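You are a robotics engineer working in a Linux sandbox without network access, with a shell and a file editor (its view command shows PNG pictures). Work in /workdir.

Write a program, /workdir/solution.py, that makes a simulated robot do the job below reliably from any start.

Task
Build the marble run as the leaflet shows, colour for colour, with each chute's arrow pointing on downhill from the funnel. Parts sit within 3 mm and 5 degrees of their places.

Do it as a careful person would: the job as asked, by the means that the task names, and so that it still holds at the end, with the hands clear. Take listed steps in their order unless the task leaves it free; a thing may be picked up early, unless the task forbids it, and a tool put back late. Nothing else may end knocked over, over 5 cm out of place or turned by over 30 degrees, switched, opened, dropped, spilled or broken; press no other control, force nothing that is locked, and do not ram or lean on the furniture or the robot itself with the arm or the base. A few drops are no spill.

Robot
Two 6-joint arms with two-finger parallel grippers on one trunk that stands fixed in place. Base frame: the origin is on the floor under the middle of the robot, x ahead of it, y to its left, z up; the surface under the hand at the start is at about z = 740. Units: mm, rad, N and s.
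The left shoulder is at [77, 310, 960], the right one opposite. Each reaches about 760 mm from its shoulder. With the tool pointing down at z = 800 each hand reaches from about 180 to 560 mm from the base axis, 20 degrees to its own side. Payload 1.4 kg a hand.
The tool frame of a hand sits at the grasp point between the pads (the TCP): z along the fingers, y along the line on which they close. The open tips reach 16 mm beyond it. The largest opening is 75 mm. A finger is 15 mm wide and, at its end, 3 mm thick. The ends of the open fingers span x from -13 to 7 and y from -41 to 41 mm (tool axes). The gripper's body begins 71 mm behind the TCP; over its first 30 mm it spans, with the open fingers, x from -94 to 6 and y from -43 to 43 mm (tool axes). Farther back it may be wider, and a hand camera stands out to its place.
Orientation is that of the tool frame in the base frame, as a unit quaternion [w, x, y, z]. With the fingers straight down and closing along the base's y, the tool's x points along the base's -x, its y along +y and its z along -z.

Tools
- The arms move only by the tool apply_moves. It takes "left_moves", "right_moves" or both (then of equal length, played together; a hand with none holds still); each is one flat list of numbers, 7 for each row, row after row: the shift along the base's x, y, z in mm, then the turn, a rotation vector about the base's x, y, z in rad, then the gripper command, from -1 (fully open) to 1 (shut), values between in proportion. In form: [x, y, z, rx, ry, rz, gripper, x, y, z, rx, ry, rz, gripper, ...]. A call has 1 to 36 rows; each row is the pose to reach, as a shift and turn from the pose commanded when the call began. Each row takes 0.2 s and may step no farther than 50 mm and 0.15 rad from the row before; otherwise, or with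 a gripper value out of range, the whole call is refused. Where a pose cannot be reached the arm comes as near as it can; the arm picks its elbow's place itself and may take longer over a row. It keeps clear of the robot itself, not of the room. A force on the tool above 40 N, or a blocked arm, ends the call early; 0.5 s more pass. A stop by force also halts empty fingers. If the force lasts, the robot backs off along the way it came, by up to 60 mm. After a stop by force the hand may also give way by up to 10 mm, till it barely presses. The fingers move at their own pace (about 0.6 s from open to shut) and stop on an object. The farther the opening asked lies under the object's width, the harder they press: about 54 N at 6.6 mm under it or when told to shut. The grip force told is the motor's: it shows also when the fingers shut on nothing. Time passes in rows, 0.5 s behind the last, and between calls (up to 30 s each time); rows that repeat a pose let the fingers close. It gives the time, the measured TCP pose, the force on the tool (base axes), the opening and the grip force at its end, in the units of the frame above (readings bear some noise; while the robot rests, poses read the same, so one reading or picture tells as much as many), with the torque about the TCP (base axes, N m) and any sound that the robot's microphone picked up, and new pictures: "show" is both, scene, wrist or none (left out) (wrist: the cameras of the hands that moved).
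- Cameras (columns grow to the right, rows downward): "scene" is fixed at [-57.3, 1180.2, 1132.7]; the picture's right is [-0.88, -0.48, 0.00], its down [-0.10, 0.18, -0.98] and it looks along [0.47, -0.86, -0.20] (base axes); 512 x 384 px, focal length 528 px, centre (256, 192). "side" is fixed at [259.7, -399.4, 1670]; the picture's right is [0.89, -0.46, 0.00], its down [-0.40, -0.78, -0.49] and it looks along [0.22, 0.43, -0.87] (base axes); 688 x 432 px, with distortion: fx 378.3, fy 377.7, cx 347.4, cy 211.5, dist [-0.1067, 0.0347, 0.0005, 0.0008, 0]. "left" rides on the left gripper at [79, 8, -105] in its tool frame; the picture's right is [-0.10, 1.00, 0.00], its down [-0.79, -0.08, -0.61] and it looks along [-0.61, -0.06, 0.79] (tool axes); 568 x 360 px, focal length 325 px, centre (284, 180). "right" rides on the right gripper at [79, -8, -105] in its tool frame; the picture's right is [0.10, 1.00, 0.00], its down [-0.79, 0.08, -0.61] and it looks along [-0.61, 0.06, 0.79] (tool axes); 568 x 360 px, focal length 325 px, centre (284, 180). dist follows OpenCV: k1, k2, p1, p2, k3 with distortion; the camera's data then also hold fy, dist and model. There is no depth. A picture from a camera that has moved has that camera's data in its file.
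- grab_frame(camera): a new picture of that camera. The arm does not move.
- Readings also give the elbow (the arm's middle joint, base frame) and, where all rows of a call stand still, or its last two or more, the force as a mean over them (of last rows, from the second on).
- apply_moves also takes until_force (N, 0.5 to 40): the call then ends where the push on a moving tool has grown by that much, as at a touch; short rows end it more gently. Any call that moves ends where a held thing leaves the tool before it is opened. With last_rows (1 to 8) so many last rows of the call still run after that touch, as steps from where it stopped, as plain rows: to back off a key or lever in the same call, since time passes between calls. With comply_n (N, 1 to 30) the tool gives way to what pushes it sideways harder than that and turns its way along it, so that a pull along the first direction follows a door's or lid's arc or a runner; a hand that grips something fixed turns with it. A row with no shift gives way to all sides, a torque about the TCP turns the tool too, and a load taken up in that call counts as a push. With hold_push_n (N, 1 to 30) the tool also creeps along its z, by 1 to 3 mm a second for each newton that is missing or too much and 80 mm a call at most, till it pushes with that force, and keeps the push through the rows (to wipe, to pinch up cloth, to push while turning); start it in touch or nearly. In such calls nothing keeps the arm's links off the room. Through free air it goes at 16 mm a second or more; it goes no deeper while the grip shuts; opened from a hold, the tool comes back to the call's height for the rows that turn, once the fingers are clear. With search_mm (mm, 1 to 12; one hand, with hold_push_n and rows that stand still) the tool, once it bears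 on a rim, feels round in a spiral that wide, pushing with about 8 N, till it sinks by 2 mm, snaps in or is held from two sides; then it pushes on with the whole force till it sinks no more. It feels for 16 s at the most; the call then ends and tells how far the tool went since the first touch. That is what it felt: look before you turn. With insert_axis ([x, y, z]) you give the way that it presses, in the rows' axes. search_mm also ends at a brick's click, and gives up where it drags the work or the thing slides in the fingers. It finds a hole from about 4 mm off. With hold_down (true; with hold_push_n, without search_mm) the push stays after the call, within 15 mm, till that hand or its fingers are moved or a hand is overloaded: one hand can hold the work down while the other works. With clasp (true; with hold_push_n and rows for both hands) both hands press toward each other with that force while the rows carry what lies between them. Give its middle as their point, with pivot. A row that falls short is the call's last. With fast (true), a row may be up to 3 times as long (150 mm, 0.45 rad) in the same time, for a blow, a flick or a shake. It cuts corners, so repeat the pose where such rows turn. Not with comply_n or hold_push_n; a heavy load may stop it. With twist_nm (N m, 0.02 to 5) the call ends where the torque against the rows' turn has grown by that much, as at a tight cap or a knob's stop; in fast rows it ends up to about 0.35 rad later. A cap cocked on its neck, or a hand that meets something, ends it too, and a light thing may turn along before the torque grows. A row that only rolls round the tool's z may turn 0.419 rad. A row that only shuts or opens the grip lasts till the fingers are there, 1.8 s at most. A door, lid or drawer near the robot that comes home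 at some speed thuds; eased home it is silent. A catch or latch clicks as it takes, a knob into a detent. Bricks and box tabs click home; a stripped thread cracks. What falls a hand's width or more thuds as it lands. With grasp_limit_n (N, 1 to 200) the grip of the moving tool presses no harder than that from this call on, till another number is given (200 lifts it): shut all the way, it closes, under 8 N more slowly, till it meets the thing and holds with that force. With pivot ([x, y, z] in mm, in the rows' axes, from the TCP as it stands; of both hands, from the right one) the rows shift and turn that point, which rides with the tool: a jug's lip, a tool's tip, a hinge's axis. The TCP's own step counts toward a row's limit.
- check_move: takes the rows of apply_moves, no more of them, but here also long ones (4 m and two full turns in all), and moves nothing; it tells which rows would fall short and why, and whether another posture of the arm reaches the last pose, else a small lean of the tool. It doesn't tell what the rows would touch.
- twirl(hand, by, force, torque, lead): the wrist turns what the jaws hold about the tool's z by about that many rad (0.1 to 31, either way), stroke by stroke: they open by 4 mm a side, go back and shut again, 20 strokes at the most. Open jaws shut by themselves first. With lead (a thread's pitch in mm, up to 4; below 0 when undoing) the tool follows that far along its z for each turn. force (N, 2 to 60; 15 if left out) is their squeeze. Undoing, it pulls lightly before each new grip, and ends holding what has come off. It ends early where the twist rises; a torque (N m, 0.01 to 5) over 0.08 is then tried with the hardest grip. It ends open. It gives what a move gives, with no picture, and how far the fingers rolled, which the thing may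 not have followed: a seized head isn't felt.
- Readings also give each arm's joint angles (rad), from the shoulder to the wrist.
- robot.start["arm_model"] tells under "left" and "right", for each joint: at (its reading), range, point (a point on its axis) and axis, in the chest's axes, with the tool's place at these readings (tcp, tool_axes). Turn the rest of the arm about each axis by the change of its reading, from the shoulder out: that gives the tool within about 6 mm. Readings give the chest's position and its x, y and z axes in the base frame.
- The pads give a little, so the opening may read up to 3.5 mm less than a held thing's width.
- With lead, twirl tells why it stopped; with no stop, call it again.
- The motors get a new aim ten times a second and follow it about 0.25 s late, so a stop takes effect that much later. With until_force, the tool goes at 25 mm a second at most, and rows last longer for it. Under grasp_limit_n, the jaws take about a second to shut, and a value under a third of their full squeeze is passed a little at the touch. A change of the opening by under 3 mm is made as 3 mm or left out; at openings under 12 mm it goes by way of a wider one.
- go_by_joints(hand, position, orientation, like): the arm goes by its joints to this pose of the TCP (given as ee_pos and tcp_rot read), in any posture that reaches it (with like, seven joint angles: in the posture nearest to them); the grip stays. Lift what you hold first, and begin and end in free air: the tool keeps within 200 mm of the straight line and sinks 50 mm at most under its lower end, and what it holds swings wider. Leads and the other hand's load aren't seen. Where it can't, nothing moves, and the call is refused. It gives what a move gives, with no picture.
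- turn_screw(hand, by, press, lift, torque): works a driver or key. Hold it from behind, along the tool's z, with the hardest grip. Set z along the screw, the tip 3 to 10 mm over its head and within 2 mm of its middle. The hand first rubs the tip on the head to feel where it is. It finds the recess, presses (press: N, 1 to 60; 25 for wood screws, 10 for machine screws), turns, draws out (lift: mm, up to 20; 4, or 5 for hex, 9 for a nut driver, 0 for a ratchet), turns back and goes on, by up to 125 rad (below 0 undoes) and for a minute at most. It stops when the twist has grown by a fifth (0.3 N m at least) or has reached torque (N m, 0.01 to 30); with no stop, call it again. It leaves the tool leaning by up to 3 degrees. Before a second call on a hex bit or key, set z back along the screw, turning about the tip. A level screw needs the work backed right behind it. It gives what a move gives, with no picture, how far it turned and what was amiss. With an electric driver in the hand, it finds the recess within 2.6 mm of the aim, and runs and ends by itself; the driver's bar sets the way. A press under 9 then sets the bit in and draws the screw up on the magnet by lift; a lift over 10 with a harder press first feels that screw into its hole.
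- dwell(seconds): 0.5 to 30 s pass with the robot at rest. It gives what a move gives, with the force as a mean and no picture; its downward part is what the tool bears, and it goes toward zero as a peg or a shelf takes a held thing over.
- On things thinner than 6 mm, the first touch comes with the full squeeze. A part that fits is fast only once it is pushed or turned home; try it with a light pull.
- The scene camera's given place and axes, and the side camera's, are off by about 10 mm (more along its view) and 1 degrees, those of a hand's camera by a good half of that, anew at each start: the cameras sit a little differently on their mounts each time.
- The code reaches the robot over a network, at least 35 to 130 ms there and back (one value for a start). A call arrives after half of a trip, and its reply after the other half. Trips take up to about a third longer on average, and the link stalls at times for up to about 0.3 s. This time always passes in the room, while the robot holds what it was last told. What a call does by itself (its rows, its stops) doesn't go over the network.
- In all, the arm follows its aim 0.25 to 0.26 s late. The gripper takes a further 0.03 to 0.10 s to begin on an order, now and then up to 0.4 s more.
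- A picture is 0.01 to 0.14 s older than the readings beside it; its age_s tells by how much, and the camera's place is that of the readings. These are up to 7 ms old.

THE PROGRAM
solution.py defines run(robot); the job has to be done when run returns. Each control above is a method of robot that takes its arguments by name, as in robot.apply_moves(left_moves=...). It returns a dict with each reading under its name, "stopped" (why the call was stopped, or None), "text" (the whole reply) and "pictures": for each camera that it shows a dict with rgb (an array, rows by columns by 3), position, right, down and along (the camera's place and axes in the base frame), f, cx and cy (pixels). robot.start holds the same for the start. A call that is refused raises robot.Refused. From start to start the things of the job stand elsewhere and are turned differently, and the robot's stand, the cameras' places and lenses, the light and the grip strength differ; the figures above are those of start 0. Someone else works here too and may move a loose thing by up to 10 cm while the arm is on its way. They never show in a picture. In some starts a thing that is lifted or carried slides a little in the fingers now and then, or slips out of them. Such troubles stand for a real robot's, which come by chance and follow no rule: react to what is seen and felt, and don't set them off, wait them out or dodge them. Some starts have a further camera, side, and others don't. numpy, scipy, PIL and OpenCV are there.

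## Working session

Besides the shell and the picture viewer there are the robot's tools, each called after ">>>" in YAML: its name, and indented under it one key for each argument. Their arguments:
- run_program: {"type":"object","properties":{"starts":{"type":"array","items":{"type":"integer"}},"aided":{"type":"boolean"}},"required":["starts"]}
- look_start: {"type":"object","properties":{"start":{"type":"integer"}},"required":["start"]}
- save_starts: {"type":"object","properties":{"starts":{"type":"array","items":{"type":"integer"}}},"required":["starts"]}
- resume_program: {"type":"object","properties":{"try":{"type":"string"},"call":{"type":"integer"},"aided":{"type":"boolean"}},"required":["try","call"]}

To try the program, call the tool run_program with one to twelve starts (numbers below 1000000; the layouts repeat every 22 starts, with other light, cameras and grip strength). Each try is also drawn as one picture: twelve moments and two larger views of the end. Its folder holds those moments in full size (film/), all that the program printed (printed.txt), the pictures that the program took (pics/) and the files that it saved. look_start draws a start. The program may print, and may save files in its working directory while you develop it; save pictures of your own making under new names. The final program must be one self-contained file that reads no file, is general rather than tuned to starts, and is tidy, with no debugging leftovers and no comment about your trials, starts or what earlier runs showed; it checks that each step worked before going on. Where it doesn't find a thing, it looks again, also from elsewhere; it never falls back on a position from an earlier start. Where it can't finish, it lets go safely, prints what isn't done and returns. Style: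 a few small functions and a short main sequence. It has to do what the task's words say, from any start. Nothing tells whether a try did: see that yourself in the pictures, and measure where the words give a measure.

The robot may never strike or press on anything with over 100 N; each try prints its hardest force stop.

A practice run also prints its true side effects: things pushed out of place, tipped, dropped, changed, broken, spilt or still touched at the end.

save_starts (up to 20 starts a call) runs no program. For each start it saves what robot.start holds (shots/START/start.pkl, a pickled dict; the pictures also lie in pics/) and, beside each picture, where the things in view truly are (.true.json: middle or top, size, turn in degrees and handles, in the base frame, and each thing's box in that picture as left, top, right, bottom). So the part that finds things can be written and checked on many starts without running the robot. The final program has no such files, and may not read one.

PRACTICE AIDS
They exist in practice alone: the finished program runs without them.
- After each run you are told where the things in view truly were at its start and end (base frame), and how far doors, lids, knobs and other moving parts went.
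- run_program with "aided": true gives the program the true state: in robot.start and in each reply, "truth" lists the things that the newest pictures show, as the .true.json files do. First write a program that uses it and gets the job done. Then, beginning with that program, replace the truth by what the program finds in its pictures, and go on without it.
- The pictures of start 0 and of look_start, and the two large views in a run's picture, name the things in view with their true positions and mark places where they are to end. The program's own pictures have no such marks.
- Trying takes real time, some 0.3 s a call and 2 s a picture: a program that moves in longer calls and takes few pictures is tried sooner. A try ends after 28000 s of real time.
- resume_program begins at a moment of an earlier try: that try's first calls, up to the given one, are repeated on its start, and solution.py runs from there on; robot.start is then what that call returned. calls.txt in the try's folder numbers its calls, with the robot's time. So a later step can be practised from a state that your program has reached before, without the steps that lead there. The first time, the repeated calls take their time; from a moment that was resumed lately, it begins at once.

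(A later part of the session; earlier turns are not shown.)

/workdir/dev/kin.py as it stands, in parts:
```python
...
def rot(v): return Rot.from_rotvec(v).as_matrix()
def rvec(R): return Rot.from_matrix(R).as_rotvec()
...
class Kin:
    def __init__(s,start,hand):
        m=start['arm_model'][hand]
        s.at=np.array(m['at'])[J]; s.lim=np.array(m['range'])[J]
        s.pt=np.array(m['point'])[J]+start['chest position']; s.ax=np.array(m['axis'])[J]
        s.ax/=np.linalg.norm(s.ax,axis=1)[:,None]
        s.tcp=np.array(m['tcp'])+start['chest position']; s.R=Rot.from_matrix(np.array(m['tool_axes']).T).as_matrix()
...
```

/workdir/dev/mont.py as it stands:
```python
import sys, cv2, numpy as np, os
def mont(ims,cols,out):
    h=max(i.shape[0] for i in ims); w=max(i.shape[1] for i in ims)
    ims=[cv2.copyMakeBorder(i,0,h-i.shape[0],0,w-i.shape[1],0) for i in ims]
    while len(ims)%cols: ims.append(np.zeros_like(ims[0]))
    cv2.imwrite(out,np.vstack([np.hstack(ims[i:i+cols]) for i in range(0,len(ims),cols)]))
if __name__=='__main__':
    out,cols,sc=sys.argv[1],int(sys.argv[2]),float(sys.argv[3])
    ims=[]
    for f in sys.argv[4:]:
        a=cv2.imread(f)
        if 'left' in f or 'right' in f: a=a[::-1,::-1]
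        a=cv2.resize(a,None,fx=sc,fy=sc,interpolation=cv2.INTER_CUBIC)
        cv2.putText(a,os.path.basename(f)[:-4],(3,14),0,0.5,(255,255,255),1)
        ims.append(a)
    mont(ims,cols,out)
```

```bash
cd /workdir; cat > dev/vis0.py <<'E'
import numpy as np, cv2, pickle
from kin import *
COL=['red','orange','yellow','green','teal','blue','purple','pink','white']
A=np.linspace(0,2*np.pi,72,endpoint=False)
def lathe(prof,x=0,y=0):
    return np.vstack([np.c_[x+r*np.cos(A),y+r*np.sin(A),np.full(len(A),z)] for r,z in prof])
G=dict(rs=14.5,hs=8.,r=17.5,h=58.,tn=20.,tb=27.,tr=22.,tt=2.,th=56.,fs=30.,fb=50.,fr=39.,fh=57.,
       tw=12.,t0=22.,t1=38.,t2=11.,t3=27.,sf=21.,sz=4.,sz2=8.,sh=30.,ph=10.,pr=15.,pw=95.,sp=55.,cs=55.)
def pieces(name,g=G):
    c,k=name.split()[0],name.split()[-1]
    sp=lambda x=0:lathe([(g['rs'],0),(g['rs'],g['hs'])],x)
    tube=lambda x=0:lathe([(g['r'],g['hs']),(g['r'],g['h'])],x)
    if k=='column': P=[sp(),tube()]
    if k=='turret': P=[sp(),lathe([(g['r'],g['hs']),(g['r'],g['tn'])]),lathe([(g['tr'],g['tn']),(g['tr'],g['tb']),(g['tt'],g['th'])])]
    if k=='funnel': P=[sp(),lathe([(g['r'],g['hs']),(g['r'],g['fs'])]),lathe([(g['r'],g['fs']),(g['fr'],g['fb']),(g['fr'],g['fh'])])]
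    if k=='chute':
        s=g['cs']
        P=[sp(-s),sp(s),tube(-s),tube(s),np.array([[x,y,z] for x,zs in ((-42,(g['t0'],g['t1'])),(42,(g['t2'],g['t3']))) for z in zs for y in (-g['tw'],g['tw'])])]
    if k=='base':
        w=g['pw']-g['pr']
        out=[('white',np.vstack([lathe([(g['pr'],0),(g['pr'],g['ph'])],x,y) for x in (-w,w) for y in (-w,w)]))]
        s=g['sp']
        for c,x,y in (('red',-s,s),('blue',s,s),('yellow',s,-s),('green',-s,-s)):
            out+=[(c,lathe([(g['sf'],g['sz']),(g['r'],g['sz2'])],x,y)),(c,lathe([(g['r'],g['sz2']),(g['r'],g['sh'])],x,y))]
        return out
    return [(c,p) for p in P]
class Thing:
    def __init__(s,name,p,R): s.name=name; s.p=np.array(p,float); s.R=R; s.pieces=pieces(name)
def from_truth(t):
    return Thing(t['name'],[*t['centre'][:2],t['foot_top_z'][0]],rot([0,0,np.radians(t['yaw'])]))
class Cam:
    def __init__(s,pic):
        s.p=np.array(pic['position'],float); s.R=Rot.from_matrix(np.c_[pic['right'],pic['down'],pic['along']]).as_matrix()
        s.f=pic['f']; s.c=np.array([pic['cx'],pic['cy']])-.5; s.rgb=pic['rgb']; s.size=s.rgb.shape[:2]
    def project(s,X):
        Y=(X-s.p)@s.R
        return s.c+s.f*Y[:,:2]/Y[:,2:],Y[:,2]
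HUE=dict(red=(-3,11,.62),orange=(22,12,.78),yellow=(47,11,.66),green=(120,35,.35),teal=(172,22,.35),blue=(218,22,.35),purple=(280,25,.35),pink=(-22,18,.25))
def classes(rgb):
    hsv=cv2.cvtColor(cv2.GaussianBlur(rgb.astype(np.float32)/255,(0,0),.6),cv2.COLOR_RGB2HSV)
    h,s,v=hsv[...,0],hsv[...,1],hsv[...,2]
    sg=lambda x:1/(1+np.exp(-np.clip(x,-20,20)))
    out={}
    for c,(m,w,s0) in HUE.items():
        out[c]=sg((w-np.abs((h-m+180)%360-180))/2)*sg((s-s0)/.03)*sg((v-.09)/.015)
    out['white']=sg((.3-s)/.03)*sg((v-.4)/.04)
    return out
def render(cam,things):
    items=[]
    for i,t in enumerate(things):
        for c,P in t.pieces:
            X=P@t.R.T+t.p; uv,z=cam.project(X)
            if z.min()<25: continue
            if (uv.max(0)<0).any() or (uv.min(0)>cam.size[::-1]).any(): continue
            h=cv2.convexHull(uv.astype(np.float32),returnPoints=False)[:,0]
            items.append((np.linalg.norm(X.mean(0)-cam.p)+(1e4 if c=='white' else 0),i,c,uv[h],X[h],P[h]))
    items.sort(key=lambda a:-a[0])
    lab=np.full(cam.size,-1,np.int16)
    for k,it in enumerate(items): cv2.fillConvexPoly(lab,np.round(it[3]*16).astype(np.int32),k,shift=4)
    return items,lab
def contour(cam,things,block=None,step=3.):
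    items,lab=render(cam,things)
    own=np.array([it[1] for it in items]+[-1]); col=np.array([COL.index(it[2]) for it in items]+[-1])
    H,W=cam.size; out=[]
    for k,(d,i,c,uv,X,P) in enumerate(items):
        e=np.roll(uv,-1,0)-uv; L=np.linalg.norm(e,axis=1); cum=np.r_[0,np.cumsum(L)]
        s=np.arange(0,cum[-1],max(step,cum[-1]/400)); j=np.searchsorted(cum,s,'right')-1; f=((s-cum[j])/L[j])[:,None]
        Xs=X[j]*(1-f)+np.roll(X,-1,0)[j]*f
        p,_=cam.project(Xs); n=np.c_[e[j,1],-e[j,0]]/L[j,None]
        ok=(p>4).all(1)&(p<(W-5,H-5)).all(1); p,n,Xs=p[ok],n[ok],Xs[ok]
        at=lambda m,o:m[tuple(np.round(p+o*n).astype(int).T[::-1])]
        a,b=at(lab,-1.5),at(lab,2.5)
        ok=(col[a]==col[k])&(own[a]==i)&(col[b]!=col[k])&(b<k)
        if block is not None: ok&=at(block,0)==0
        out.append(np.c_[p,n,Xs,np.full(len(p),i),np.full(len(p),col[k]),col[b]][ok])
    return np.vstack(out) if out else np.zeros((0,10))
def sample(img,p,n,t):
    m=(p[:,None]+t[None,:,None]*n[:,None]).astype(np.float32)
    return cv2.remap(img,m,None,cv2.INTER_LINEAR,borderMode=cv2.BORDER_REPLICATE)
def edges(cam,prob,C,reach):
    p,n=C[:,:2],C[:,2:4]; w=3
    t=np.arange(-reach-w,reach+w+.1,.5); pr=np.zeros((len(C),len(t)),np.float32)
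    for ci in np.unique(C[:,8]).astype(int):
        m=C[:,8]==ci; pr[m]=sample(prob[COL[ci]],p[m],n[m],t)
    cs=np.cumsum(np.c_[np.zeros(len(C)),pr],1); k=2*w
    i=np.arange(k,len(t)-k)
    sc=((cs[:,i]-cs[:,i-k])-(cs[:,i+k+1]-cs[:,i+1]))/k
    best=np.argmax(sc*(1-.3*(t[i]/reach)**2),1); q=sc[np.arange(len(C)),best]; d=t[i][best]
    tt=np.arange(-2.5,2.51,.25)
    rgb=sample(cam.rgb.astype(np.float32),p+d[:,None]*n,n,tt)
    fg,bg=rgb[:,:2].mean(1),rgb[:,-2:].mean(1); u=fg-bg
    a=np.clip(np.einsum('ijk,ik->ij',rgb-bg[:,None],u)/((u*u).sum(1)[:,None]+1e-3),0,1)
    d=d-2.5+.25*(a.sum(1)-.5*a[:,0]-.5*a[:,-1])
    return d,q,np.linalg.norm(u,axis=1)
def jac(cam,C):
    X=C[:,4:7]; n=C[:,2:4]; Y=(X-cam.p)@cam.R
    g=np.c_[n,-(n*Y[:,:2]).sum(1)/Y[:,2]]*cam.f/Y[:,2:]
    return g@cam.R.T
def coarse(cam,prob,things,r=60):
    items,lab=render(cam,things)
    col=np.array([COL.index(it[2]) for it in items]+[-1])[lab]
    sc=0
    for i,c in enumerate(COL[:-1]):
        m=(col==i).astype(np.float32)
        if m.any(): sc=sc+cv2.matchTemplate(cv2.copyMakeBorder(prob[c].astype(np.float32),r,r,r,r,0),m,cv2.TM_CCORR)
    y,x=np.unravel_index(np.argmax(sc),sc.shape)
    cam.R=cam.R@rot(np.array([y-r,-(x-r),0])/cam.f)
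def fitcam(cam,prob,things,block=None):
    p0,R0=cam.p.copy(),cam.R.copy()
    coarse(cam,prob,things)
    for reach in (20,20,14,10,7,5,3,3,2):
        C=contour(cam,things,block)
        d,q,con=edges(cam,prob,C,reach); ok=q>.4; C,d=C[ok],d[ok]
        g=jac(cam,C); Jm=-np.c_[g,np.cross(C[:,4:7]-cam.p,g)]
        x=np.zeros(6); pri=np.diag(1/np.array([10,10,10,.08,.08,.08])**2); x0=np.r_[cam.p-p0,rvec(cam.R@R0.T)]
        sg=reach/4
        for it in range(4):
            r=d-Jm@x; w=1/(1+(r/sg)**2)/(4*sg**2)
            H=Jm.T@(Jm*w[:,None])+pri
            x=np.linalg.solve(H,Jm.T@(w*d)-pri@x0)
        cam.p=cam.p+x[:3]; cam.R=rot(x[3:])@cam.R
    return C,d-Jm@x,np.sqrt(np.diag(np.linalg.inv(H)))
def draw(cam,things,block=None,sc=2,C=None):
    im=cv2.resize(cam.rgb[:,:,::-1],None,fx=sc,fy=sc,interpolation=cv2.INTER_CUBIC)
    C=contour(cam,things,block) if C is None else C
    for p in C[:,:2]: im[int((p[1]+.5)*sc),int((p[0]+.5)*sc)]=(255,255,0)
    return np.ascontiguousarray(im[::-1,::-1])
E
cat > dev/t1.py <<'E'
import sys; sys.path.insert(0,'dev')
from vis0 import *
from mont import mont
import glob
np.set_printoptions(precision=1,suppress=True,linewidth=200)
data=[]
for run in sorted(glob.glob('runs/005_*')):
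    L=pickle.load(open(run+'/log.pkl','rb')); th={}; ims=[]
    for e in L:
        for t in e[2].get('truth',[]):
            if 'base' not in t['name']: th[(t['name'],tuple(t['centre']))]=t
    base=[t for t in L[0][2]['truth'] if 'base' in t['name']][0]
    for e in L[1:]:
        o=e[2]
        for t in o.get('truth',[]):
            if 'base' in t['name']: base=t
        for h,pic in o.get('pictures',{}).items():
            things=[from_truth(t) for t in list(th.values())+[base] if t['name']!='leaflet']
            cam=Cam(pic); p0,R0=cam.p.copy(),cam.R.copy(); prob=classes(cam.rgb)
            C,r,sd=fitcam(cam,prob,things)
            q=np.array(o[h+'_joint angles'])[J]
            print(run[-3:],h[0],(q*100).round().astype(int),'dp',R0.T@(cam.p-p0),'dR',np.degrees(rvec(R0.T@cam.R)),len(C),'mad %.2f'%np.median(np.abs(r)),sd[:3].max().round(1))
            ims.append(draw(cam,things,sc=1))
            data.append(dict(run=run,h=h,o=o,cam=cam,things=things,sd=sd,mad=np.median(np.abs(r)),n=len(C),cmd=e[3],start=L[0][2]))
    mont(ims,4,'tmp/fit_%s.png'%run.split('start')[1])
pickle.dump(data,open('tmp/data.pkl','wb'))
E
time python3 dev/t1.py > tmp/t1.txt; head -52 tmp/t1.txt
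```

```text
rt0 r [  6  22 137 123 158   0] dp [ 8.2  3.1 -6.3] dR [ 0.8 -2.1  2.1] 537 mad 0.63 0.9
rt0 r [ 47  57  83 138 157   0] dp [10.1  4.6 -4. ] dR [ 1.  -2.6  2. ] 734 mad 0.74 0.9
rt0 r [ 48  55 113 140 156 -27] dp [ 6.4  3.  -5.1] dR [ 1.1 -2.2  2.4] 659 mad 0.65 0.6
rt0 r [ 60  99  68 105 156  -1] dp [ 6.2  2.2 -4.5] dR [ 1.6 -2.   2. ] 680 mad 0.76 0.5
rt0 r [ 56  99  95  59 157   0] dp [ 8.3 -0.6 -5.7] dR [ 0.2 -1.8  1.8] 400 mad 0.59 0.4
rt0 r [ 60 110  75  53 180  24] dp [ 2.   4.5 -4. ] dR [ 1.5 -1.1  2.3] 208 mad 0.63 0.6
rt0 r [ 49  88  91 101 158   0] dp [ 8.9  2.3 -3.6] dR [ 0.8 -2.2  1.9] 669 mad 0.71 0.3
rt0 r [ 29 112  67  66 150  -8] dp [11.4  2.  -5.4] dR [ 1.5 -2.2  2.1] 214 mad 0.57 0.5
rt0 r [  4  33 195  48 169  30] dp [ 6.5  0.3 -3.2] dR [ 0.1 -1.3  2.5] 432 mad 0.50 0.5
rt0 r [ 21  48 178  30 168  17] dp [ 5.9  0.8 -5.5] dR [ 0.4 -2.1  2.6] 447 mad 0.53 0.3
rt0 r [ 10 118  61  54 132 -24] dp [10.4  6.2 -3.5] dR [ 2.1 -2.3  2.7] 97 mad 0.37 3.8
rt0 r [-25  24 162 110 156  -2] dp [ 5.5  0.2 -3.8] dR [ 0.2 -1.4  2.3] 384 mad 0.53 1.2
rt0 l [  6  20 137 124 156   0] dp [ -1.2  -4.  -13.9] dR [-0.6 -0.4  2.3] 723 mad 0.89 1.0
rt0 l [ 47  59  79 140 157   1] dp [ 3.3 -1.1 -7. ] dR [-0.  -0.8  2.1] 692 mad 0.55 1.0
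rt0 l [ 48  56 112 141 156 -26] dp [ -0.3   0.6 -10.6] dR [ 0.4 -0.2  2.2] 748 mad 0.78 0.8
rt0 l [ 47  81  98 100 156  -1] dp [-1.2 -1.4 -9.2] dR [ 0.3 -0.9  2.7] 800 mad 0.61 0.4
rt0 l [ 43  81 130  43 157   0] dp [ -0.5  -2.2 -10. ] dR [ 0.2 -0.9  2.4] 486 mad 0.54 0.3
rt0 l [ 48  87 120  32 180  24] dp [  2.4  -2.8 -11.8] dR [-0.  -0.9  2.3] 298 mad 0.36 0.4
rt0 l [ 34  71 123  88 158   1] dp [ -0.7  -2.4 -10. ] dR [ 0.1 -0.5  2.4] 835 mad 0.85 0.4
rt0 l [  8 112  68  69 184  34] dp [ 0.2 -9.4 -9.8] dR [-1.8 -1.4  1.9] 105 mad 0.26 6.6
rt0 l [  3  36 194  39 150 -15] dp [  0.2  -2.7 -11.1] dR [-0.1 -0.8  2.2] 765 mad 0.71 0.2
rt0 l [ 19  54 166  43 169  22] dp [  2.4  -3.1 -12.6] dR [-0.5 -0.8  1.8] 505 mad 0.73 0.3
rt0 l [-23  42 180  59 168  28] dp [ -0.4  -5.2 -13.2] dR [-0.9 -0.6  2.2] 378 mad 0.50 0.6
rt0 l [ 11  74 133  55 172  27] dp [  3.   -4.1 -12.7] dR [-0.3 -1.   1.5] 338 mad 0.55 0.3
rt0 l [-24  24 163 110 158   1] dp [ -2.   -2.1 -10.7] dR [-0.6 -0.4  2.5] 552 mad 0.61 0.7
rt1 r [  6  22 136 125 157   0] dp [ 3.3 13.4  5.6] dR [ 6.3 -2.4  1.1] 587 mad 0.74 0.8
rt1 r [ 48  58  81 139 157   1] dp [-9.8  9.8  6. ] dR [ 6.5 -2.   1.6] 685 mad 0.79 0.8
rt1 r [ 48  57 109 142 155 -27] dp [-13.3  10.1  -0.7] dR [ 6.1 -0.8  3.2] 524 mad 0.84 0.7
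rt1 r [ 58 102  63  94 156  -1] dp [-15.3 -14.6  -0.7] dR [ 9.6 -1.2  2.1] 569 mad 0.74 0.4
rt1 r [ 54 119  53  78 157   0] dp [ -7.2 -25.   -7.8] dR [ 9.9 -1.5  1.6] 508 mad 0.82 0.2
rt1 r [ 59 122  63  45 183  22] dp [-14.1  -8.6   3.7] dR [ 5.4 -2.2 -0.5] 169 mad 0.38 0.5
rt1 r [ 48 101  61 110 158   1] dp [-6.3 -7.4  2.1] dR [ 7.7 -2.1  1.4] 617 mad 0.70 0.4
rt1 r [ 17  74 128  93 159  12] dp [-4.9 26.3  7.8] dR [ 1.9 -1.9  1.4] 570 mad 0.43 0.3
rt1 r [ 13  17 223  17 146 -17] dp [-4.3 -0.4  6.2] dR [ 5.5 -1.3  3. ] 541 mad 0.72 0.3
rt1 r [ 21 102  77  94 166  24] dp [ -8.8 -10.8   2.2] dR [ 8.8 -2.7  0.3] 385 mad 0.53 0.3
rt1 r [ 15 114  67  55 156  -1] dp [ -5.  -16.   -7.7] dR [ 9.  -0.5  2.3] 142 mad 0.28 0.6
rt1 r [-24  24 162 109 157   1] dp [ 0.4 24.1  4.9] dR [ 1.9 -1.5  1.7] 408 mad 0.57 1.0
rt1 l [  5  22 137 124 156  -1] dp [-4.7  0.2 -7.3] dR [ 3.   0.9 -0.9] 743 mad 0.71 0.8
rt1 l [ 47  57  83 138 157   1] dp [ 1.3 -3.2 -7.4] dR [ 2.9  1.  -0.9] 738 mad 0.63 0.8
rt1 l [ 48  56 112 140 156 -27] dp [ -2.1  -4.3 -10.5] dR [ 2.6  0.8 -1.4] 764 mad 0.72 0.6
rt1 l [ 44  97  70 111 156  -1] dp [-0.8 -6.6 -7.6] dR [ 2.6  0.6 -0.7] 648 mad 0.67 0.4
rt1 l [ 40  93 109  53 157   0] dp [-1.1 -8.8 -7. ] dR [ 3.1  0.5 -1.2] 510 mad 0.70 0.2
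rt1 l [ 46 100  95  43 180  24] dp [ 1.9 -9.1 -6.9] dR [ 3.1  0.9 -0. ] 234 mad 0.44 0.4
rt1 l [ 31  85  99  98 158   1] dp [-3.7 -8.7 -6.6] dR [ 2.4  1.2 -0.3] 777 mad 0.94 0.3
rt1 l [ 50  53 164  82 155 -16] dp [ 0.3 -6.4 -9.5] dR [ 2.6  0.9 -1.2] 520 mad 0.49 0.3
rt1 l [ -9  31 200  34 177  35] dp [-7.6 -5.9 -5.6] dR [2.6 1.  0.1] 456 mad 0.65 0.3
rt1 l [ 10 116  60  63 174  19] dp [ -0.1 -20.5  -7.2] dR [ 4.9  0.7 -0.2] 100 mad 0.30 7.0
rt1 l [  5  80 120  98 154 -22] dp [-4.1 -4.2 -5.6] dR [ 2.4  0.4 -1.3] 769 mad 0.69 0.2
rt1 l [ -4  74 136  55 135 -37] dp [-5.4 -8.  -5.6] dR [ 2.4  0.4 -2.5] 595 mad 0.78 0.3
rt1 l [-25  24 163 109 156  -1] dp [-13.   -3.6  -8.1] dR [ 2.   1.4 -0.2] 469 mad 0.75 0.9
t14 r [  5  20 135 125 158   0] dp [  8.8   4.7 -17.5] dR [-1.7  0.3 -0.6] 566 mad 0.80 1.4
t14 r [ 46  56  85 137 157   0] dp [ 6.4  3.7 -9.7] dR [-1.4  0.9 -0.2] 760 mad 0.80 1.0Traceback (most recent call last):
  File "/workdir/dev/t1.py", line 18, in <module>
    things=[from_truth(t) for t in list(th.values())+[base] if t['name']!='leaflet']
            ~~~~~~~~~~^^^
  File "/workdir/dev/vis0.py", line 30, in from_truth
    return Thing(t['name'],[*t['centre'][:2],t['foot_top_z'][0]],rot([0,0,np.radians(t['yaw'])]))
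  File "/workdir/dev/vis0.py", line 28, in __init__
    def __init__(s,name,p,R): s.name=name; s.p=np.array(p,float); s.R=R; s.pieces=pieces(name)
                                                                                  ~~~~~~^^^^^^
  File "/workdir/dev/vis0.py", line 26, in pieces
    return [(c,p) for p in P]
                           ^
UnboundLocalError: cannot access local variable 'P' where it is not associated with a value

real	0m18.164s
user	0m17.940s
sys	0m0.303s
```

```bash
cd /workdir; sed -i "s/if t\['name'\]!='leaflet'\]/if t['name'].split()[-1] in ('column','turret','funnel','chute','base')]/" dev/t1.py; time python3 dev/t1.py > tmp/t1.txt; tail -n +51 tmp/t1.txt | cut -c1-100 | awk 'NR%2==0'
```

```text
t14 r [ 46  56  85 137 157   0] dp [ 6.4  3.7 -9.7] dR [-1.4  0.9 -0.2] 760 mad 0.80 1.0
t14 r [ 59 107  55  97 156  -1] dp [ 1.8  0.2 -9.3] dR [-2.2  1.1 -0.3] 470 mad 0.78 0.6
t14 r [ 61 120  66  36 185  20] dp [-12.3   6.9 -13.1] dR [-0.8  2.8  0. ] 97 mad 0.25 2.0
t14 r [ 24  72 134  81 162  17] dp [  0.5  -2.5 -11.3] dR [-1.7  1.6  0.4] 679 mad 0.57 0.4
t14 r [ 56  47 170  76 159   4] dp [  3.1  -0.7 -10. ] dR [-1.8  1.1  0.4] 803 mad 0.68 0.3
t14 r [-24  24 163 110 157   1] dp [ -0.6   1.1 -12.5] dR [-2.   1.4  0.1] 373 mad 0.68 1.4
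t14 l [ 47  57  83 138 157   0] dp [12.7  0.7 10.4] dR [ 3.3 -1.6 -0.5] 740 mad 0.79 0.8
t14 l [ 41 102  62 116 157   0] dp [11.6 -4.7  9.9] dR [ 4.4 -2.4 -0.8] 654 mad 0.63 0.4
t14 l [ 44 102  92  45 180  24] dp [11.8 -5.6  9.2] dR [ 3.8 -1.2  1.2] 193 mad 0.43 1.3
t14 l [ -4  81 114  94 164  29] dp [-4.   1.   8.4] dR [2.7 0.5 1.7] 450 mad 0.99 0.4
t14 l [  6  19 217  30 164  14] dp [ 4.6 -2.9 11.1] dR [ 2.6 -1.8  0.1] 732 mad 0.54 0.2
t14 l [-14  35 189  58 162  15] dp [ 3.9 -0.3 10.2] dR [ 2.8 -2.  -0.1] 525 mad 0.51 0.3
t17 r [  5  20 137 123 156  -1] dp [-8.2 -0.8 -2.4] dR [ 3.2  2.4 -0.7] 564 mad 0.66 0.7
t17 r [ 49  56 111 141 156 -26] dp [-12.4  -2.2  -5.3] dR [ 2.9  2.7 -0.2] 607 mad 0.62 0.6
t17 r [ 54 120  56  74 157   0] dp [-11.8 -10.4  -5.3] dR [ 3.3  2.7 -1.5] 415 mad 0.70 0.3
t17 r [ 48 103  68 104 158   0] dp [-12.7  -9.   -1.6] dR [ 3.4  2.6 -0.9] 620 mad 0.68 0.5
t17 r [  5  97 105  40 139 -19] dp [-4.7 -7.4 -4.6] dR [ 2.9  1.8 -0.8] 213 mad 0.27 0.3
t17 r [ 56  40 188  36 138 -34] dp [-10.9  -9.   -5.5] dR [ 2.7  2.2 -0.3] 454 mad 0.57 0.3
t17 l [  6  21 135 125 157   0] dp [5.6 8.  5.2] dR [ 4.3 -2.1  4.5] 755 mad 0.82 0.8
t17 l [ 48  56 110 142 156 -27] dp [19.2  6.8  5.1] dR [ 4.5 -3.1  3.6] 651 mad 0.74 0.8
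t17 l [ 39  98 102  56 157   0] dp [14.8  6.6 13.5] dR [ 2.7 -2.8  4.9] 406 mad 0.74 0.3
t17 l [ 30  87  94 100 158   0] dp [11.   3.9  6.9] dR [ 5.1 -2.   4.5] 585 mad 1.21 0.4
t17 l [  3 121  57  48 132 -23] dp [ -8.9 -10.6   1.1] dR [ 5.9 -4.4  3.9] 23 mad 0.60 5.8
t17 l [ -6  90  99  91 156  -3] dp [7.8 0.1 6.1] dR [ 4.9 -2.6  4. ] 467 mad 0.68 0.3
t17 l [-24  25 162 110 158   0] dp [2.2 4.5 3.5] dR [ 3.4 -2.3  4.6] 521 mad 0.62 0.7
t26 r [ 47  56  84 137 157   0] dp [-6.5 16.6 -5.9] dR [3.4 1.9 1.1] 705 mad 0.78 1.1
t26 r [ 61 104  56 114 156  -1] dp [-12.6   0.9  -6.1] dR [5.7 2.8 1.3] 626 mad 0.60 0.4
t26 r [ 61 107  81  50 180  24] dp [-13.9   1.6  -4.1] dR [ 2.9  2.4 -0.8] 147 mad 0.47 0.9
t26 r [ 27  40 184  57 148 -27] dp [-3.7  4.4 -6.9] dR [1.3 2.4 1.3] 603 mad 0.60 0.4
t26 r [  8  64 157  24 133 -29] dp [-2.2  4.8 -8.6] dR [1.6 2.2 1.6] 479 mad 0.48 0.3
t26 r [  7  38 187  53 154  -5] dp [-2.4  8.3 -5.8] dR [2.  2.6 1.4] 554 mad 0.68 0.3
t26 l [  5  22 135 124 155  -1] dp [-3.7 10.4 -2.8] dR [-1.6  0.3  0.8] 658 mad 0.74 1.0
t26 l [ 48  56 112 140 156 -27] dp [-6.7  5.3  0.2] dR [-1.8  1.   0.8] 636 mad 0.82 1.1
t26 l [ 43  76 133  42 157   0] dp [-6.   4.4 -2.9] dR [-2.3 -0.2  0.8] 403 mad 0.72 0.4
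t26 l [ 34  69 126  87 158   1] dp [-6.7  1.2 -3. ] dR [-2.3  0.6  0.9] 755 mad 0.86 0.4
t26 l [ 20  49 174  33 164  11] dp [-6.2  7.7 -5.5] dR [-2.   0.5  1. ] 433 mad 0.86 0.4
t26 l [ -8  74 129  64 139 -36] dp [-1.9  2.3 -6.7] dR [-2.5  0.7  1.6] 360 mad 0.69 0.4
t26 l [-24  25 164 109 156   0] dp [-2.8 -3.2 -5.5] dR [-3.5  0.5  1.4] 493 mad 0.76 0.7
rt3 r [ 47  57  83 139 156   0] dp [1.8 3.7 8.8] dR [-2.7  1.  -1.2] 526 mad 0.80 1.2
rt3 r [ 61 104  59 112 156   0] dp [5.4 3.5 8.2] dR [-4.8  0.7 -1.7] 630 mad 0.82 0.5
rt3 r [ 62 112  71  56 180  24] dp [1.4 0.4 4.2] dR [-2.6  1.6  0.6] 163 mad 0.54 0.6
rt3 r [ 15  81 118  73 149 -19] dp [2.  4.1 6. ] dR [-1.1  0.8 -1.5] 206 mad 0.51 0.7
rt3 r [ -6  34 204  14 142 -20] dp [  7.8 -17.2 -11.5] dR [-1.9  0.5 -2.3] 157 mad 0.62 0.9
rt3 r [ 43 130  54  30 149  -5] dp [-2.6  2.   0.7] dR [-3.8 -4.   6.8] 23 mad 0.37 9.7
rt3 l [  6  20 136 122 157   0] dp [-7.9  1.2 -9.6] dR [ 3.6 -0.   0. ] 785 mad 0.79 0.8
rt3 l [ 48  56 112 142 155 -27] dp [-2.  -0.3 -8.8] dR [ 3.4 -0.2 -0.4] 616 mad 0.78 0.8
rt3 l [ 42  78 134  41 157   0] dp [-0.9 -0.8 -8.4] dR [ 4.5 -0.6  0.4] 488 mad 0.66 0.3
rt3 l [ 33  69 126  87 158   1] dp [-4.9 -0.7 -7. ] dR [3.8 0.2 0.7] 796 mad 0.93 0.3
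rt3 l [  0  26 208  30 142 -28] dp [-5.6  0.8 -5.6] dR [ 3.6 -0.7 -1.2] 749 mad 0.72 0.3
rt3 l [ -1  90  99  90 150 -23] dp [-5.1  2.4 -4.7] dR [ 3.3 -0.8 -0.6] 539 mad 0.89 0.3
real	0m25.866s
user	0m25.582s
sys	0m0.496s
```

View /workdir/tmp/fit_1.png

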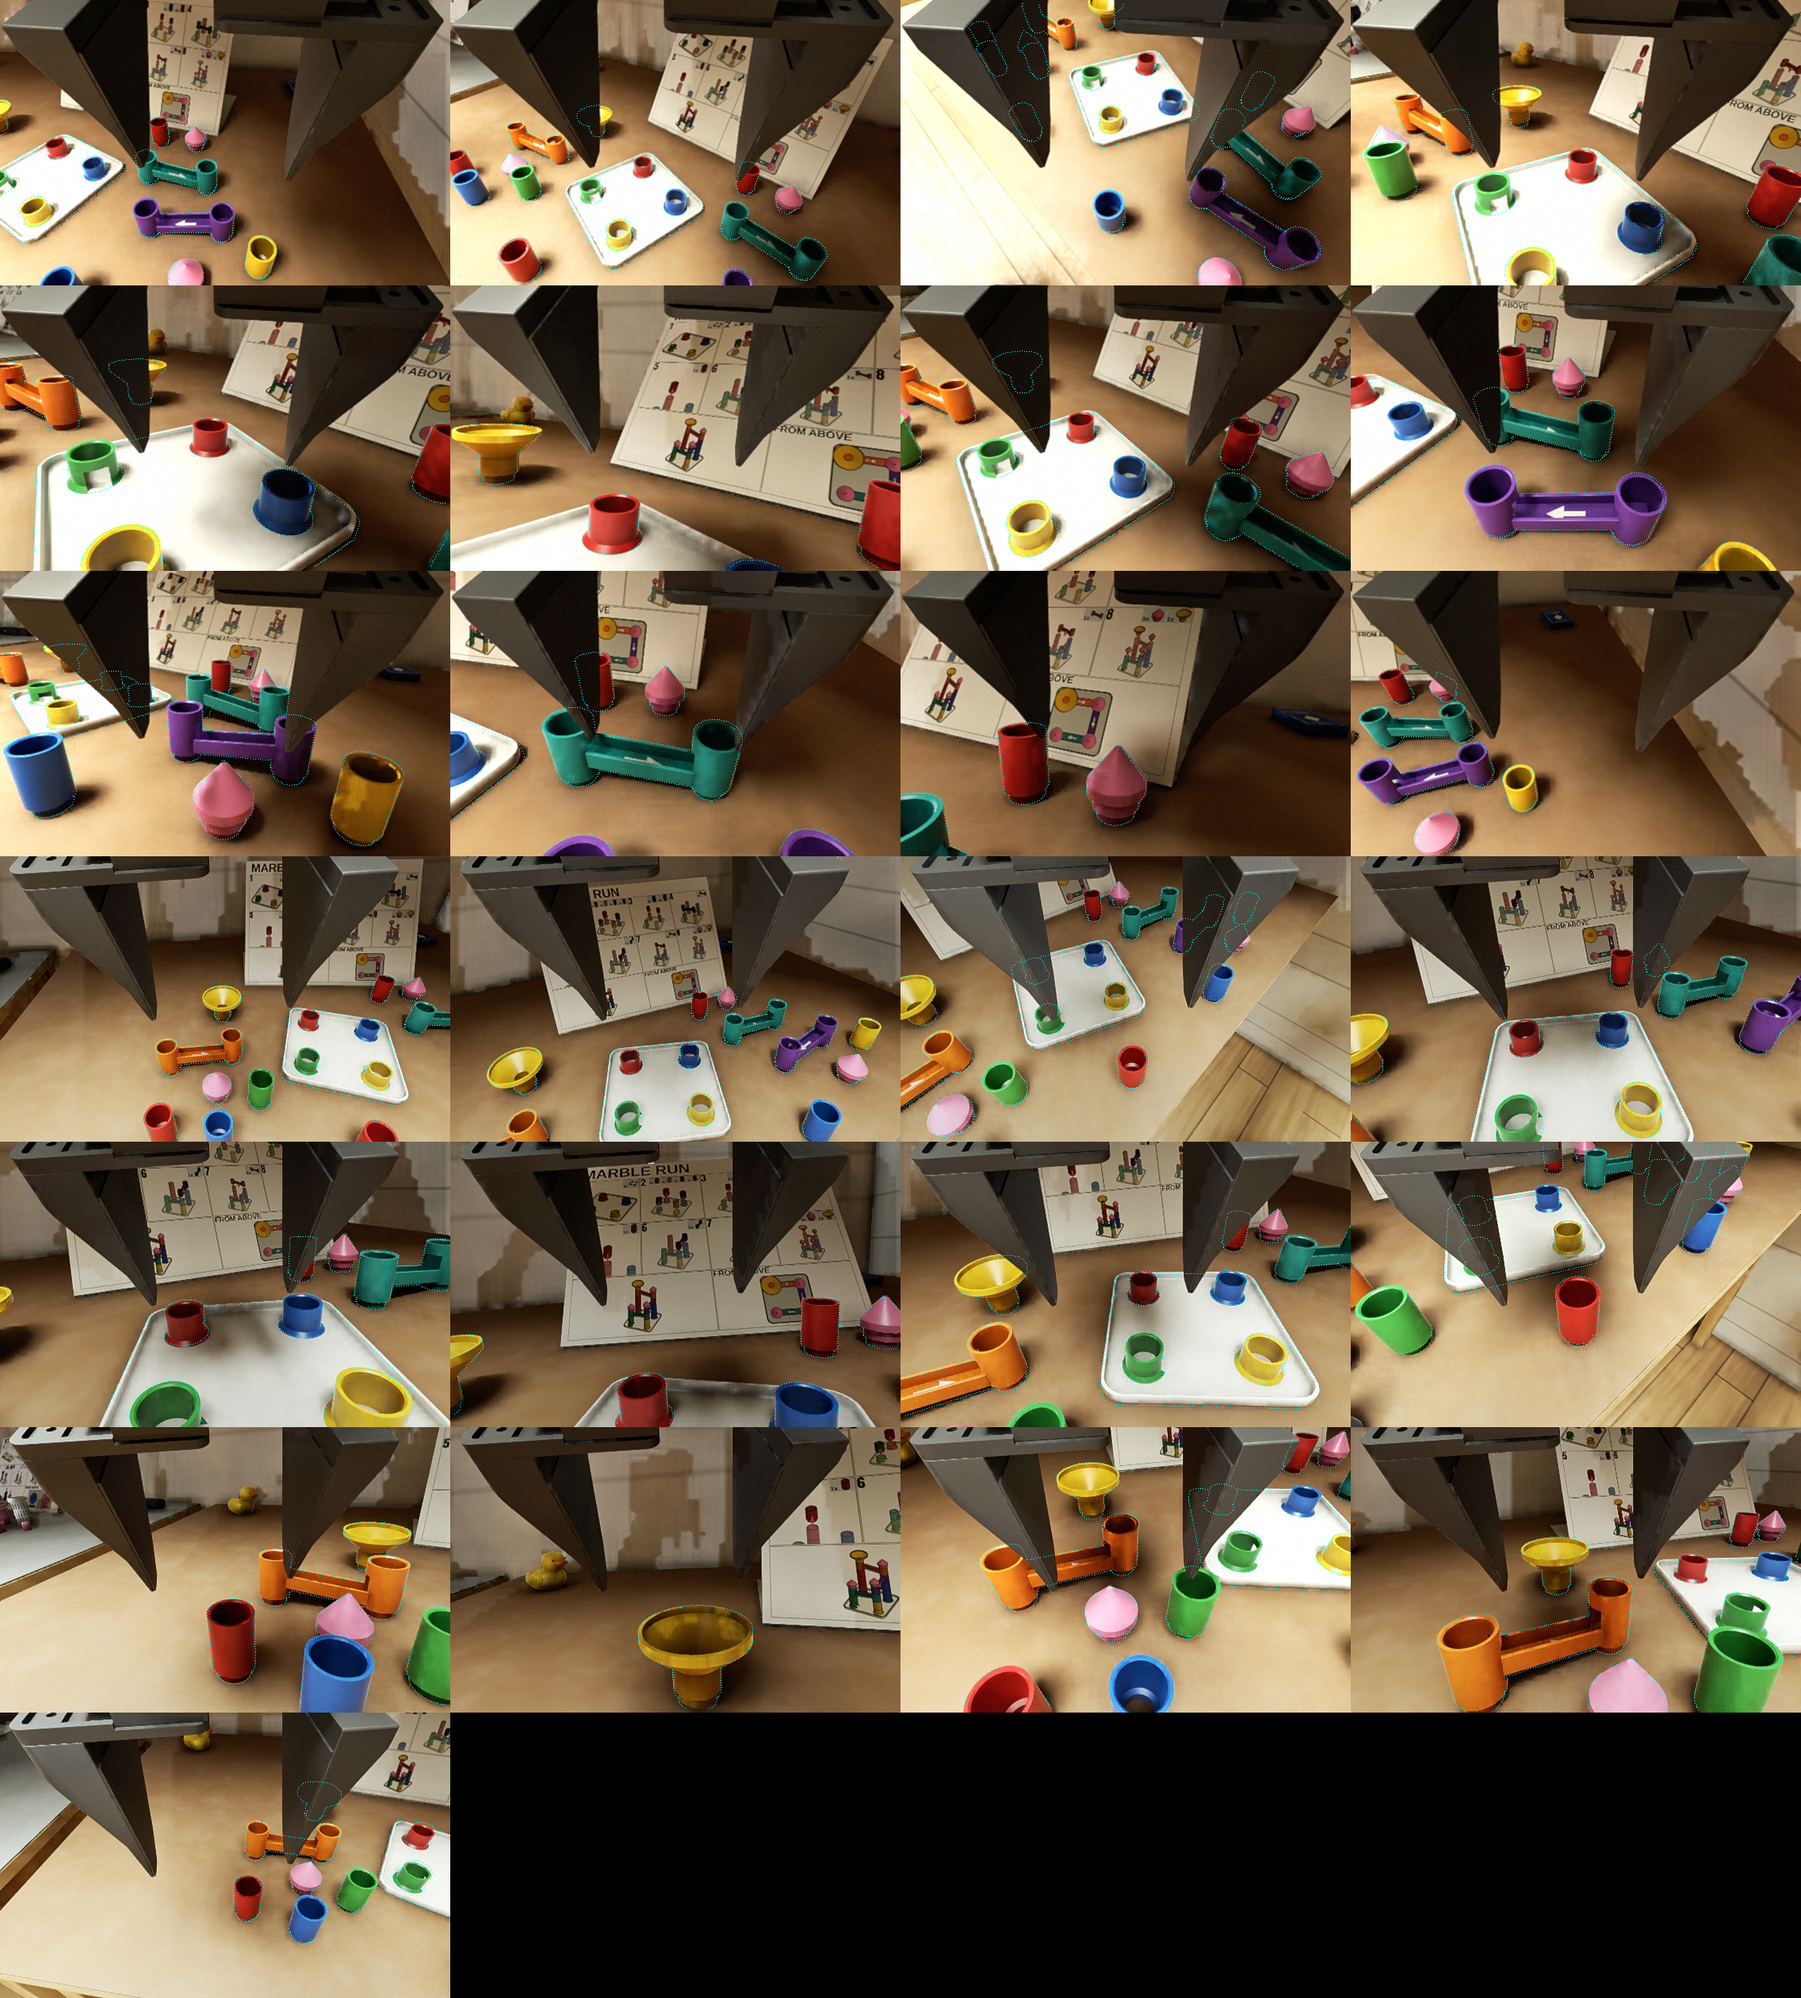

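```bash
cd /workdir; cat > dev/t2.py <<'E'
import sys; sys.path.insert(0,'dev')
import vis0
from vis0 import *
np.set_printoptions(precision=2,suppress=True,linewidth=200)
data=[d for d in pickle.load(open('tmp/data.pkl','rb')) if d['n']>200]
keys=[k for k in G if k not in('h','r')]+['r','h']
def owner(C,things):
    """nearest piece vertex for each sample"""
    out=np.zeros((len(C),3),int); fr=np.zeros(len(C))
    return out
from scipy.spatial import cKDTree
def shape_disp(t,Xl,dg):
    # displacement of local points under change of geometry, by projecting on nearest hull edge
    pass
def contour2(cam,things):
    items=[]
    for i,t in enumerate(things):
        for pi,(c,P) in enumerate(t.pieces):
            X=P@t.R.T+t.p; uv,z=cam.project(X)
            if z.min()<25 or (uv.max(0)<0).any() or (uv.min(0)>cam.size[::-1]).any(): continue
            h=cv2.convexHull(uv.astype(np.float32),returnPoints=False)[:,0]
            items.append((np.linalg.norm(X.mean(0)-cam.p)+(1e4 if c=='white' else 0),i,c,uv[h],X[h],(pi,h)))
    items.sort(key=lambda a:-a[0])
    lab=np.full(cam.size,-1,np.int16)
    for k,it in enumerate(items): cv2.fillConvexPoly(lab,np.round(it[3]*16).astype(np.int32),k,shift=4)
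    own=np.array([it[1] for it in items]+[-1]); col=np.array([COL.index(it[2]) for it in items]+[-1])
    H,W=cam.size; out=[]; dX=[]
    for k,(d,i,c,uv,X,(pi,h)) in enumerate(items):
        e=np.roll(uv,-1,0)-uv; L=np.linalg.norm(e,axis=1); cum=np.r_[0,np.cumsum(L)]
        s=np.arange(0,cum[-1],max(2,cum[-1]/400)); j=np.searchsorted(cum,s,'right')-1; f=((s-cum[j])/L[j])[:,None]
        Xs=X[j]*(1-f)+np.roll(X,-1,0)[j]*f
        dP=DP[things[i].name][pi][h]@things[i].R.T
        dXs=dP[j]*(1-f[:,:,None])+np.roll(dP,-1,0)[j]*f[:,:,None]
        p,_=cam.project(Xs); n=np.c_[e[j,1],-e[j,0]]/L[j,None]
        ok=(p>4).all(1)&(p<(W-5,H-5)).all(1); p,n,Xs,dXs=p[ok],n[ok],Xs[ok],dXs[ok]
        at=lambda m,o:m[tuple(np.round(p+o*n).astype(int).T[::-1])]
        a,b=at(lab,-1.5),at(lab,2.5)
        ok=(col[a]==col[k])&(own[a]==i)&(col[b]!=col[k])&(b<k)
        out.append(np.c_[p,n,Xs,np.full(len(p),i),np.full(len(p),col[k]),col[b]][ok]); dX.append(dXs[ok])
    return np.vstack(out),np.vstack(dX)
names={t.name for d in data for t in d['things']}
for d in data: d['prob']={k:v.astype(np.float16) for k,v in classes(d['cam'].rgb).items()}
nk=len(keys)
for it in range(6):
    DP={}
    for n in names:
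        P0=pieces(n); D_=[[(b[1]-a[1]) for a,b in zip(P0,pieces(n,{**G,k:G[k]+1}))] for k in keys]
        DP[n]=[np.stack([D_[k][pi] for k in range(nk)],1) for pi in range(len(P0))]
    Hs=np.zeros((nk+2,nk+2)); bs=np.zeros(nk+2); res=[]
    for d in data:
        cam,things=d['cam'],d['things']
        for t in things:
            t.pieces=pieces(t.name)
            if not hasattr(t,'p0'): t.p0=t.p.copy(); t.R0=t.R.copy()
        C,dX=contour2(cam,things)
        dd,q,con=edges(cam,{k:v.astype(np.float32) for k,v in d['prob'].items()},C,4 if it<3 else 2); ok=(q>.4)&(con>25); C,dd,dX=C[ok],dd[ok],dX[ok]
        g=jac(cam,C); nt=len(things)
        Jl=np.zeros((len(C),6+3*nt)); Jl[:,:6]=-np.c_[g,np.cross(C[:,4:7]-cam.p,g)]
        ti=C[:,7].astype(int); P=np.array([t.p for t in things])[ti]
        for a,v in enumerate([g[:,0],g[:,1],np.cross(C[:,4:7]-P,g)[:,2]]): Jl[np.arange(len(C)),6+3*ti+a]=v
        lum=sample(cam.rgb.astype(np.float32),C[:,:2]+dd[:,None]*C[:,2:4],C[:,2:4],np.array([-2.5,2.5])).mean(2)
        lc=(lum[:,0]-lum[:,1])/(lum.sum(1)+1)
        Js=np.c_[np.einsum('nkj,nj->nk',dX,g),np.ones(len(C)),lc]
        bias=G.get('b0',0)+G.get('b1',0)*lc
        dd=dd-bias
        sg=[1.5,1,.6,.4,.4,.4][it]; w=1/(1+(dd/sg)**2)
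        pri=np.diag(np.r_[np.full(3,1e-4),np.full(3,1e-2),np.tile([3,3,1e4],nt)])
        x0=np.r_[np.zeros(6),np.concatenate([[*(t.p-t.p0)[:2],rvec(t.R@t.R0.T)[2]] for t in things])]
        Hl=Jl.T@(Jl*w[:,None])+pri; Hx=Jl.T@(Js*w[:,None]); bl=Jl.T@(w*dd)-pri@x0
        Hi=np.linalg.inv(Hl)
        Hs+=Js.T@(Js*w[:,None])-Hx.T@Hi@Hx; bs+=Js.T@(w*dd)-Hx.T@Hi@bl
        d['tmp']=(Hi,Hx,bl); res.append(dd); d['mad']=np.median(np.abs(dd))
    xs=np.linalg.solve(Hs+np.eye(nk+2)*3,bs)
    for k,v in zip(keys+['b0','b1'],xs): G[k]=G.get(k,0)+v
    for d in data:
        Hi,Hx,bl=d.pop('tmp'); x=Hi@(bl-Hx@xs); cam=d['cam']
        cam.p=cam.p+x[:3]; cam.R=rot(x[3:6])@cam.R
        for i,t in enumerate(d['things']): t.p[:2]+=x[6+3*i:8+3*i]; t.R=rot([0,0,x[8+3*i]])@t.R
    print(it,'mad',np.median(np.abs(np.concatenate(res))).round(3))
    if it>3: print({k:round(float(v),2) for k,v in G.items()})
for d in data: d.pop('prob')
pickle.dump((G,data),open('tmp/data2.pkl','wb'))
E
time python3 dev/t2.py
```

```text
0 mad 0.838
1 mad 0.44
2 mad 0.397Traceback (most recent call last):
  File "/workdir/dev/t2.py", line 55, in <module>
    C,dX=contour2(cam,things)
         ~~~~~~~~^^^^^^^^^^^^
  File "/workdir/dev/t2.py", line 30, in contour2
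    s=np.arange(0,cum[-1],max(2,cum[-1]/400)); j=np.searchsorted(cum,s,'right')-1; f=((s-cum[j])/L[j])[:,None]
                                                                                                 ~^^^
IndexError: index 78 is out of bounds for axis 0 with size 78

real	0m32.670s
user	0m42.885s
sys	0m2.039s
```

```bash
cd /workdir; sed -i 's/s=np.arange(0,cum\[-1\],/s=np.arange(0,cum[-1]-1e-3,/' dev/t2.py dev/vis0.py; sed -i "s/if it>3: print/if it>1: print/" dev/t2.py; export OPENBLAS_NUM_THREADS=1; time python3 dev/t2.py
```

```text
0 mad 0.838
1 mad 0.44
2 mad 0.397
{'rs': 15.45, 'hs': 6.32, 'r': 17.81, 'h': 55.76, 'tn': 19.68, 'tb': 28.19, 'tr': 22.04, 'tt': 2.23, 'th': 53.96, 'fs': 34.92, 'fb': 47.83, 'fr': 40.0, 'fh': 56.3, 'tw': 12.46, 't0': 22.01, 't1': 36.5, 't2': 10.95, 't3': 25.32, 'sf': 22.29, 'sz': 0.68, 'sz2': 5.3, 'sh': 27.3, 'ph': 12.07, 'pr': 19.26, 'pw': 94.93, 'sp': 55.25, 'cs': 54.89, 'b0': -0.57, 'b1': 0.67}
3 mad 0.342
{'rs': 15.56, 'hs': 6.26, 'r': 17.83, 'h': 55.54, 'tn': 19.59, 'tb': 28.12, 'tr': 22.03, 'tt': 2.22, 'th': 53.77, 'fs': 35.89, 'fb': 47.7, 'fr': 40.01, 'fh': 56.13, 'tw': 12.48, 't0': 21.96, 't1': 36.22, 't2': 10.89, 't3': 25.07, 'sf': 22.29, 'sz': 0.78, 'sz2': 5.16, 'sh': 27.28, 'ph': 12.11, 'pr': 19.14, 'pw': 94.8, 'sp': 55.21, 'cs': 54.89, 'b0': -0.51, 'b1': 0.68}
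4 mad 0.325
{'rs': 15.66, 'hs': 6.21, 'r': 17.84, 'h': 55.41, 'tn': 19.5, 'tb': 28.01, 'tr': 22.03, 'tt': 2.22, 'th': 53.64, 'fs': 36.81, 'fb': 47.6, 'fr': 40.03, 'fh': 56.0, 'tw': 12.49, 't0': 21.93, 't1': 36.03, 't2': 10.86, 't3': 24.92, 'sf': 22.3, 'sz': 0.76, 'sz2': 4.99, 'sh': 27.21, 'ph': 12.03, 'pr': 19.11, 'pw': 94.78, 'sp': 55.2, 'cs': 54.89, 'b0': -0.49, 'b1': 0.7}
5 mad 0.316
{'rs': 15.74, 'hs': 6.17, 'r': 17.86, 'h': 55.31, 'tn': 19.41, 'tb': 27.91, 'tr': 22.03, 'tt': 2.21, 'th': 53.53, 'fs': 37.52, 'fb': 47.52, 'fr': 40.04, 'fh': 55.89, 'tw': 12.51, 't0': 21.91, 't1': 35.89, 't2': 10.83, 't3': 24.82, 'sf': 22.3, 'sz': 0.71, 'sz2': 4.89, 'sh': 27.13, 'ph': 11.94, 'pr': 19.12, 'pw': 94.78, 'sp': 55.19, 'cs': 54.88, 'b0': -0.47, 'b1': 0.71}
real	0m42.312s
user	0m39.325s
sys	0m3.012s
```

```bash
cd /workdir; export OPENBLAS_NUM_THREADS=1; sed -i "s/rgb=sample(cam.rgb.astype(np.float32),p+d\[:,None\]\*n,n,tt)/rgb=sample(255*(cam.rgb.astype(np.float32)\/255)**GAMMA[0],p+d[:,None]*n,n,tt)/; s/^COL=/GAMMA=[2.2]\nCOL=/; s/return d,q,np.linalg.norm(u,axis=1)/return d,q,np.linalg.norm(255*((fg\/255)**(1\/GAMMA[0])-(bg\/255)**(1\/GAMMA[0])),axis=1)/" dev/vis0.py
sed -i "s/^keys=.*/GAMMA[0]=float(sys.argv[1]); G.update(rs=14,hs=9,tn=22,tb=30,fs=32,fb=50,tw=12.5,t0=24.5,t1=38.5,t2=13.5,t3=27.5,sf=22,sz=3.5,sz2=7.5,ph=14,pr=19); keys=[k for k in G if k not in('h','rs','sp','cs')]/; s/if it>1: print/if it>4: print/" dev/t2.py; (python3 dev/t2.py 1.6 > tmp/o1 &  python3 dev/t2.py 2.2 >tmp/o2; wait); cat tmp/o1 tmp/o2
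python3 -c "
import pickle, cv2, numpy as np, sys
sys.path.insert(0,'dev')
from vis0 import *
from mont import mont
G,data=pickle.load(open('tmp/data2.pkl','rb'))
ims=[]
for run,i in (('1',4),('1',8),('14',5),('3',4),('26',7),('17',4)):
    d=[d for d in data if d['run'].endswith('start'+run)][i]
    im=draw(d['cam'],d['things'],sc=4)
    ims.append(im[800:1400,700:1500])
mont(ims,2,'tmp/a.png')
"
```

```text
0 mad 0.745
1 mad 0.439
2 mad 0.418
3 mad 0.367
4 mad 0.34
5 mad 0.327
{'rs': 14.0, 'hs': 9.16, 'r': 17.84, 'h': 58.0, 'tn': 21.98, 'tb': 30.36, 'tr': 21.91, 'tt': 2.15, 'th': 55.8, 'fs': 41.21, 'fb': 50.05, 'fr': 39.95, 'fh': 58.37, 'tw': 12.56, 't0': 24.73, 't1': 38.3, 't2': 13.68, 't3': 27.29, 'sf': 22.31, 'sz': 3.37, 'sz2': 7.53, 'sh': 29.7, 'ph': 15.0, 'pr': 17.23, 'pw': 93.84, 'sp': 55.0, 'cs': 55.0, 'b0': -0.38, 'b1': 0.67}
0 mad 0.745
1 mad 0.458
2 mad 0.435
3 mad 0.386
4 mad 0.357
5 mad 0.342
{'rs': 14.0, 'hs': 9.33, 'r': 17.88, 'h': 58.0, 'tn': 21.99, 'tb': 30.39, 'tr': 21.91, 'tt': 2.16, 'th': 55.78, 'fs': 41.32, 'fb': 50.08, 'fr': 39.98, 'fh': 58.4, 'tw': 12.61, 't0': 24.8, 't1': 38.31, 't2': 13.74, 't3': 27.28, 'sf': 22.34, 'sz': 3.36, 'sz2': 7.58, 'sh': 29.7, 'ph': 15.01, 'pr': 17.23, 'pw': 93.84, 'sp': 55.0, 'cs': 55.0, 'b0': -0.38, 'b1': 0.49}
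```

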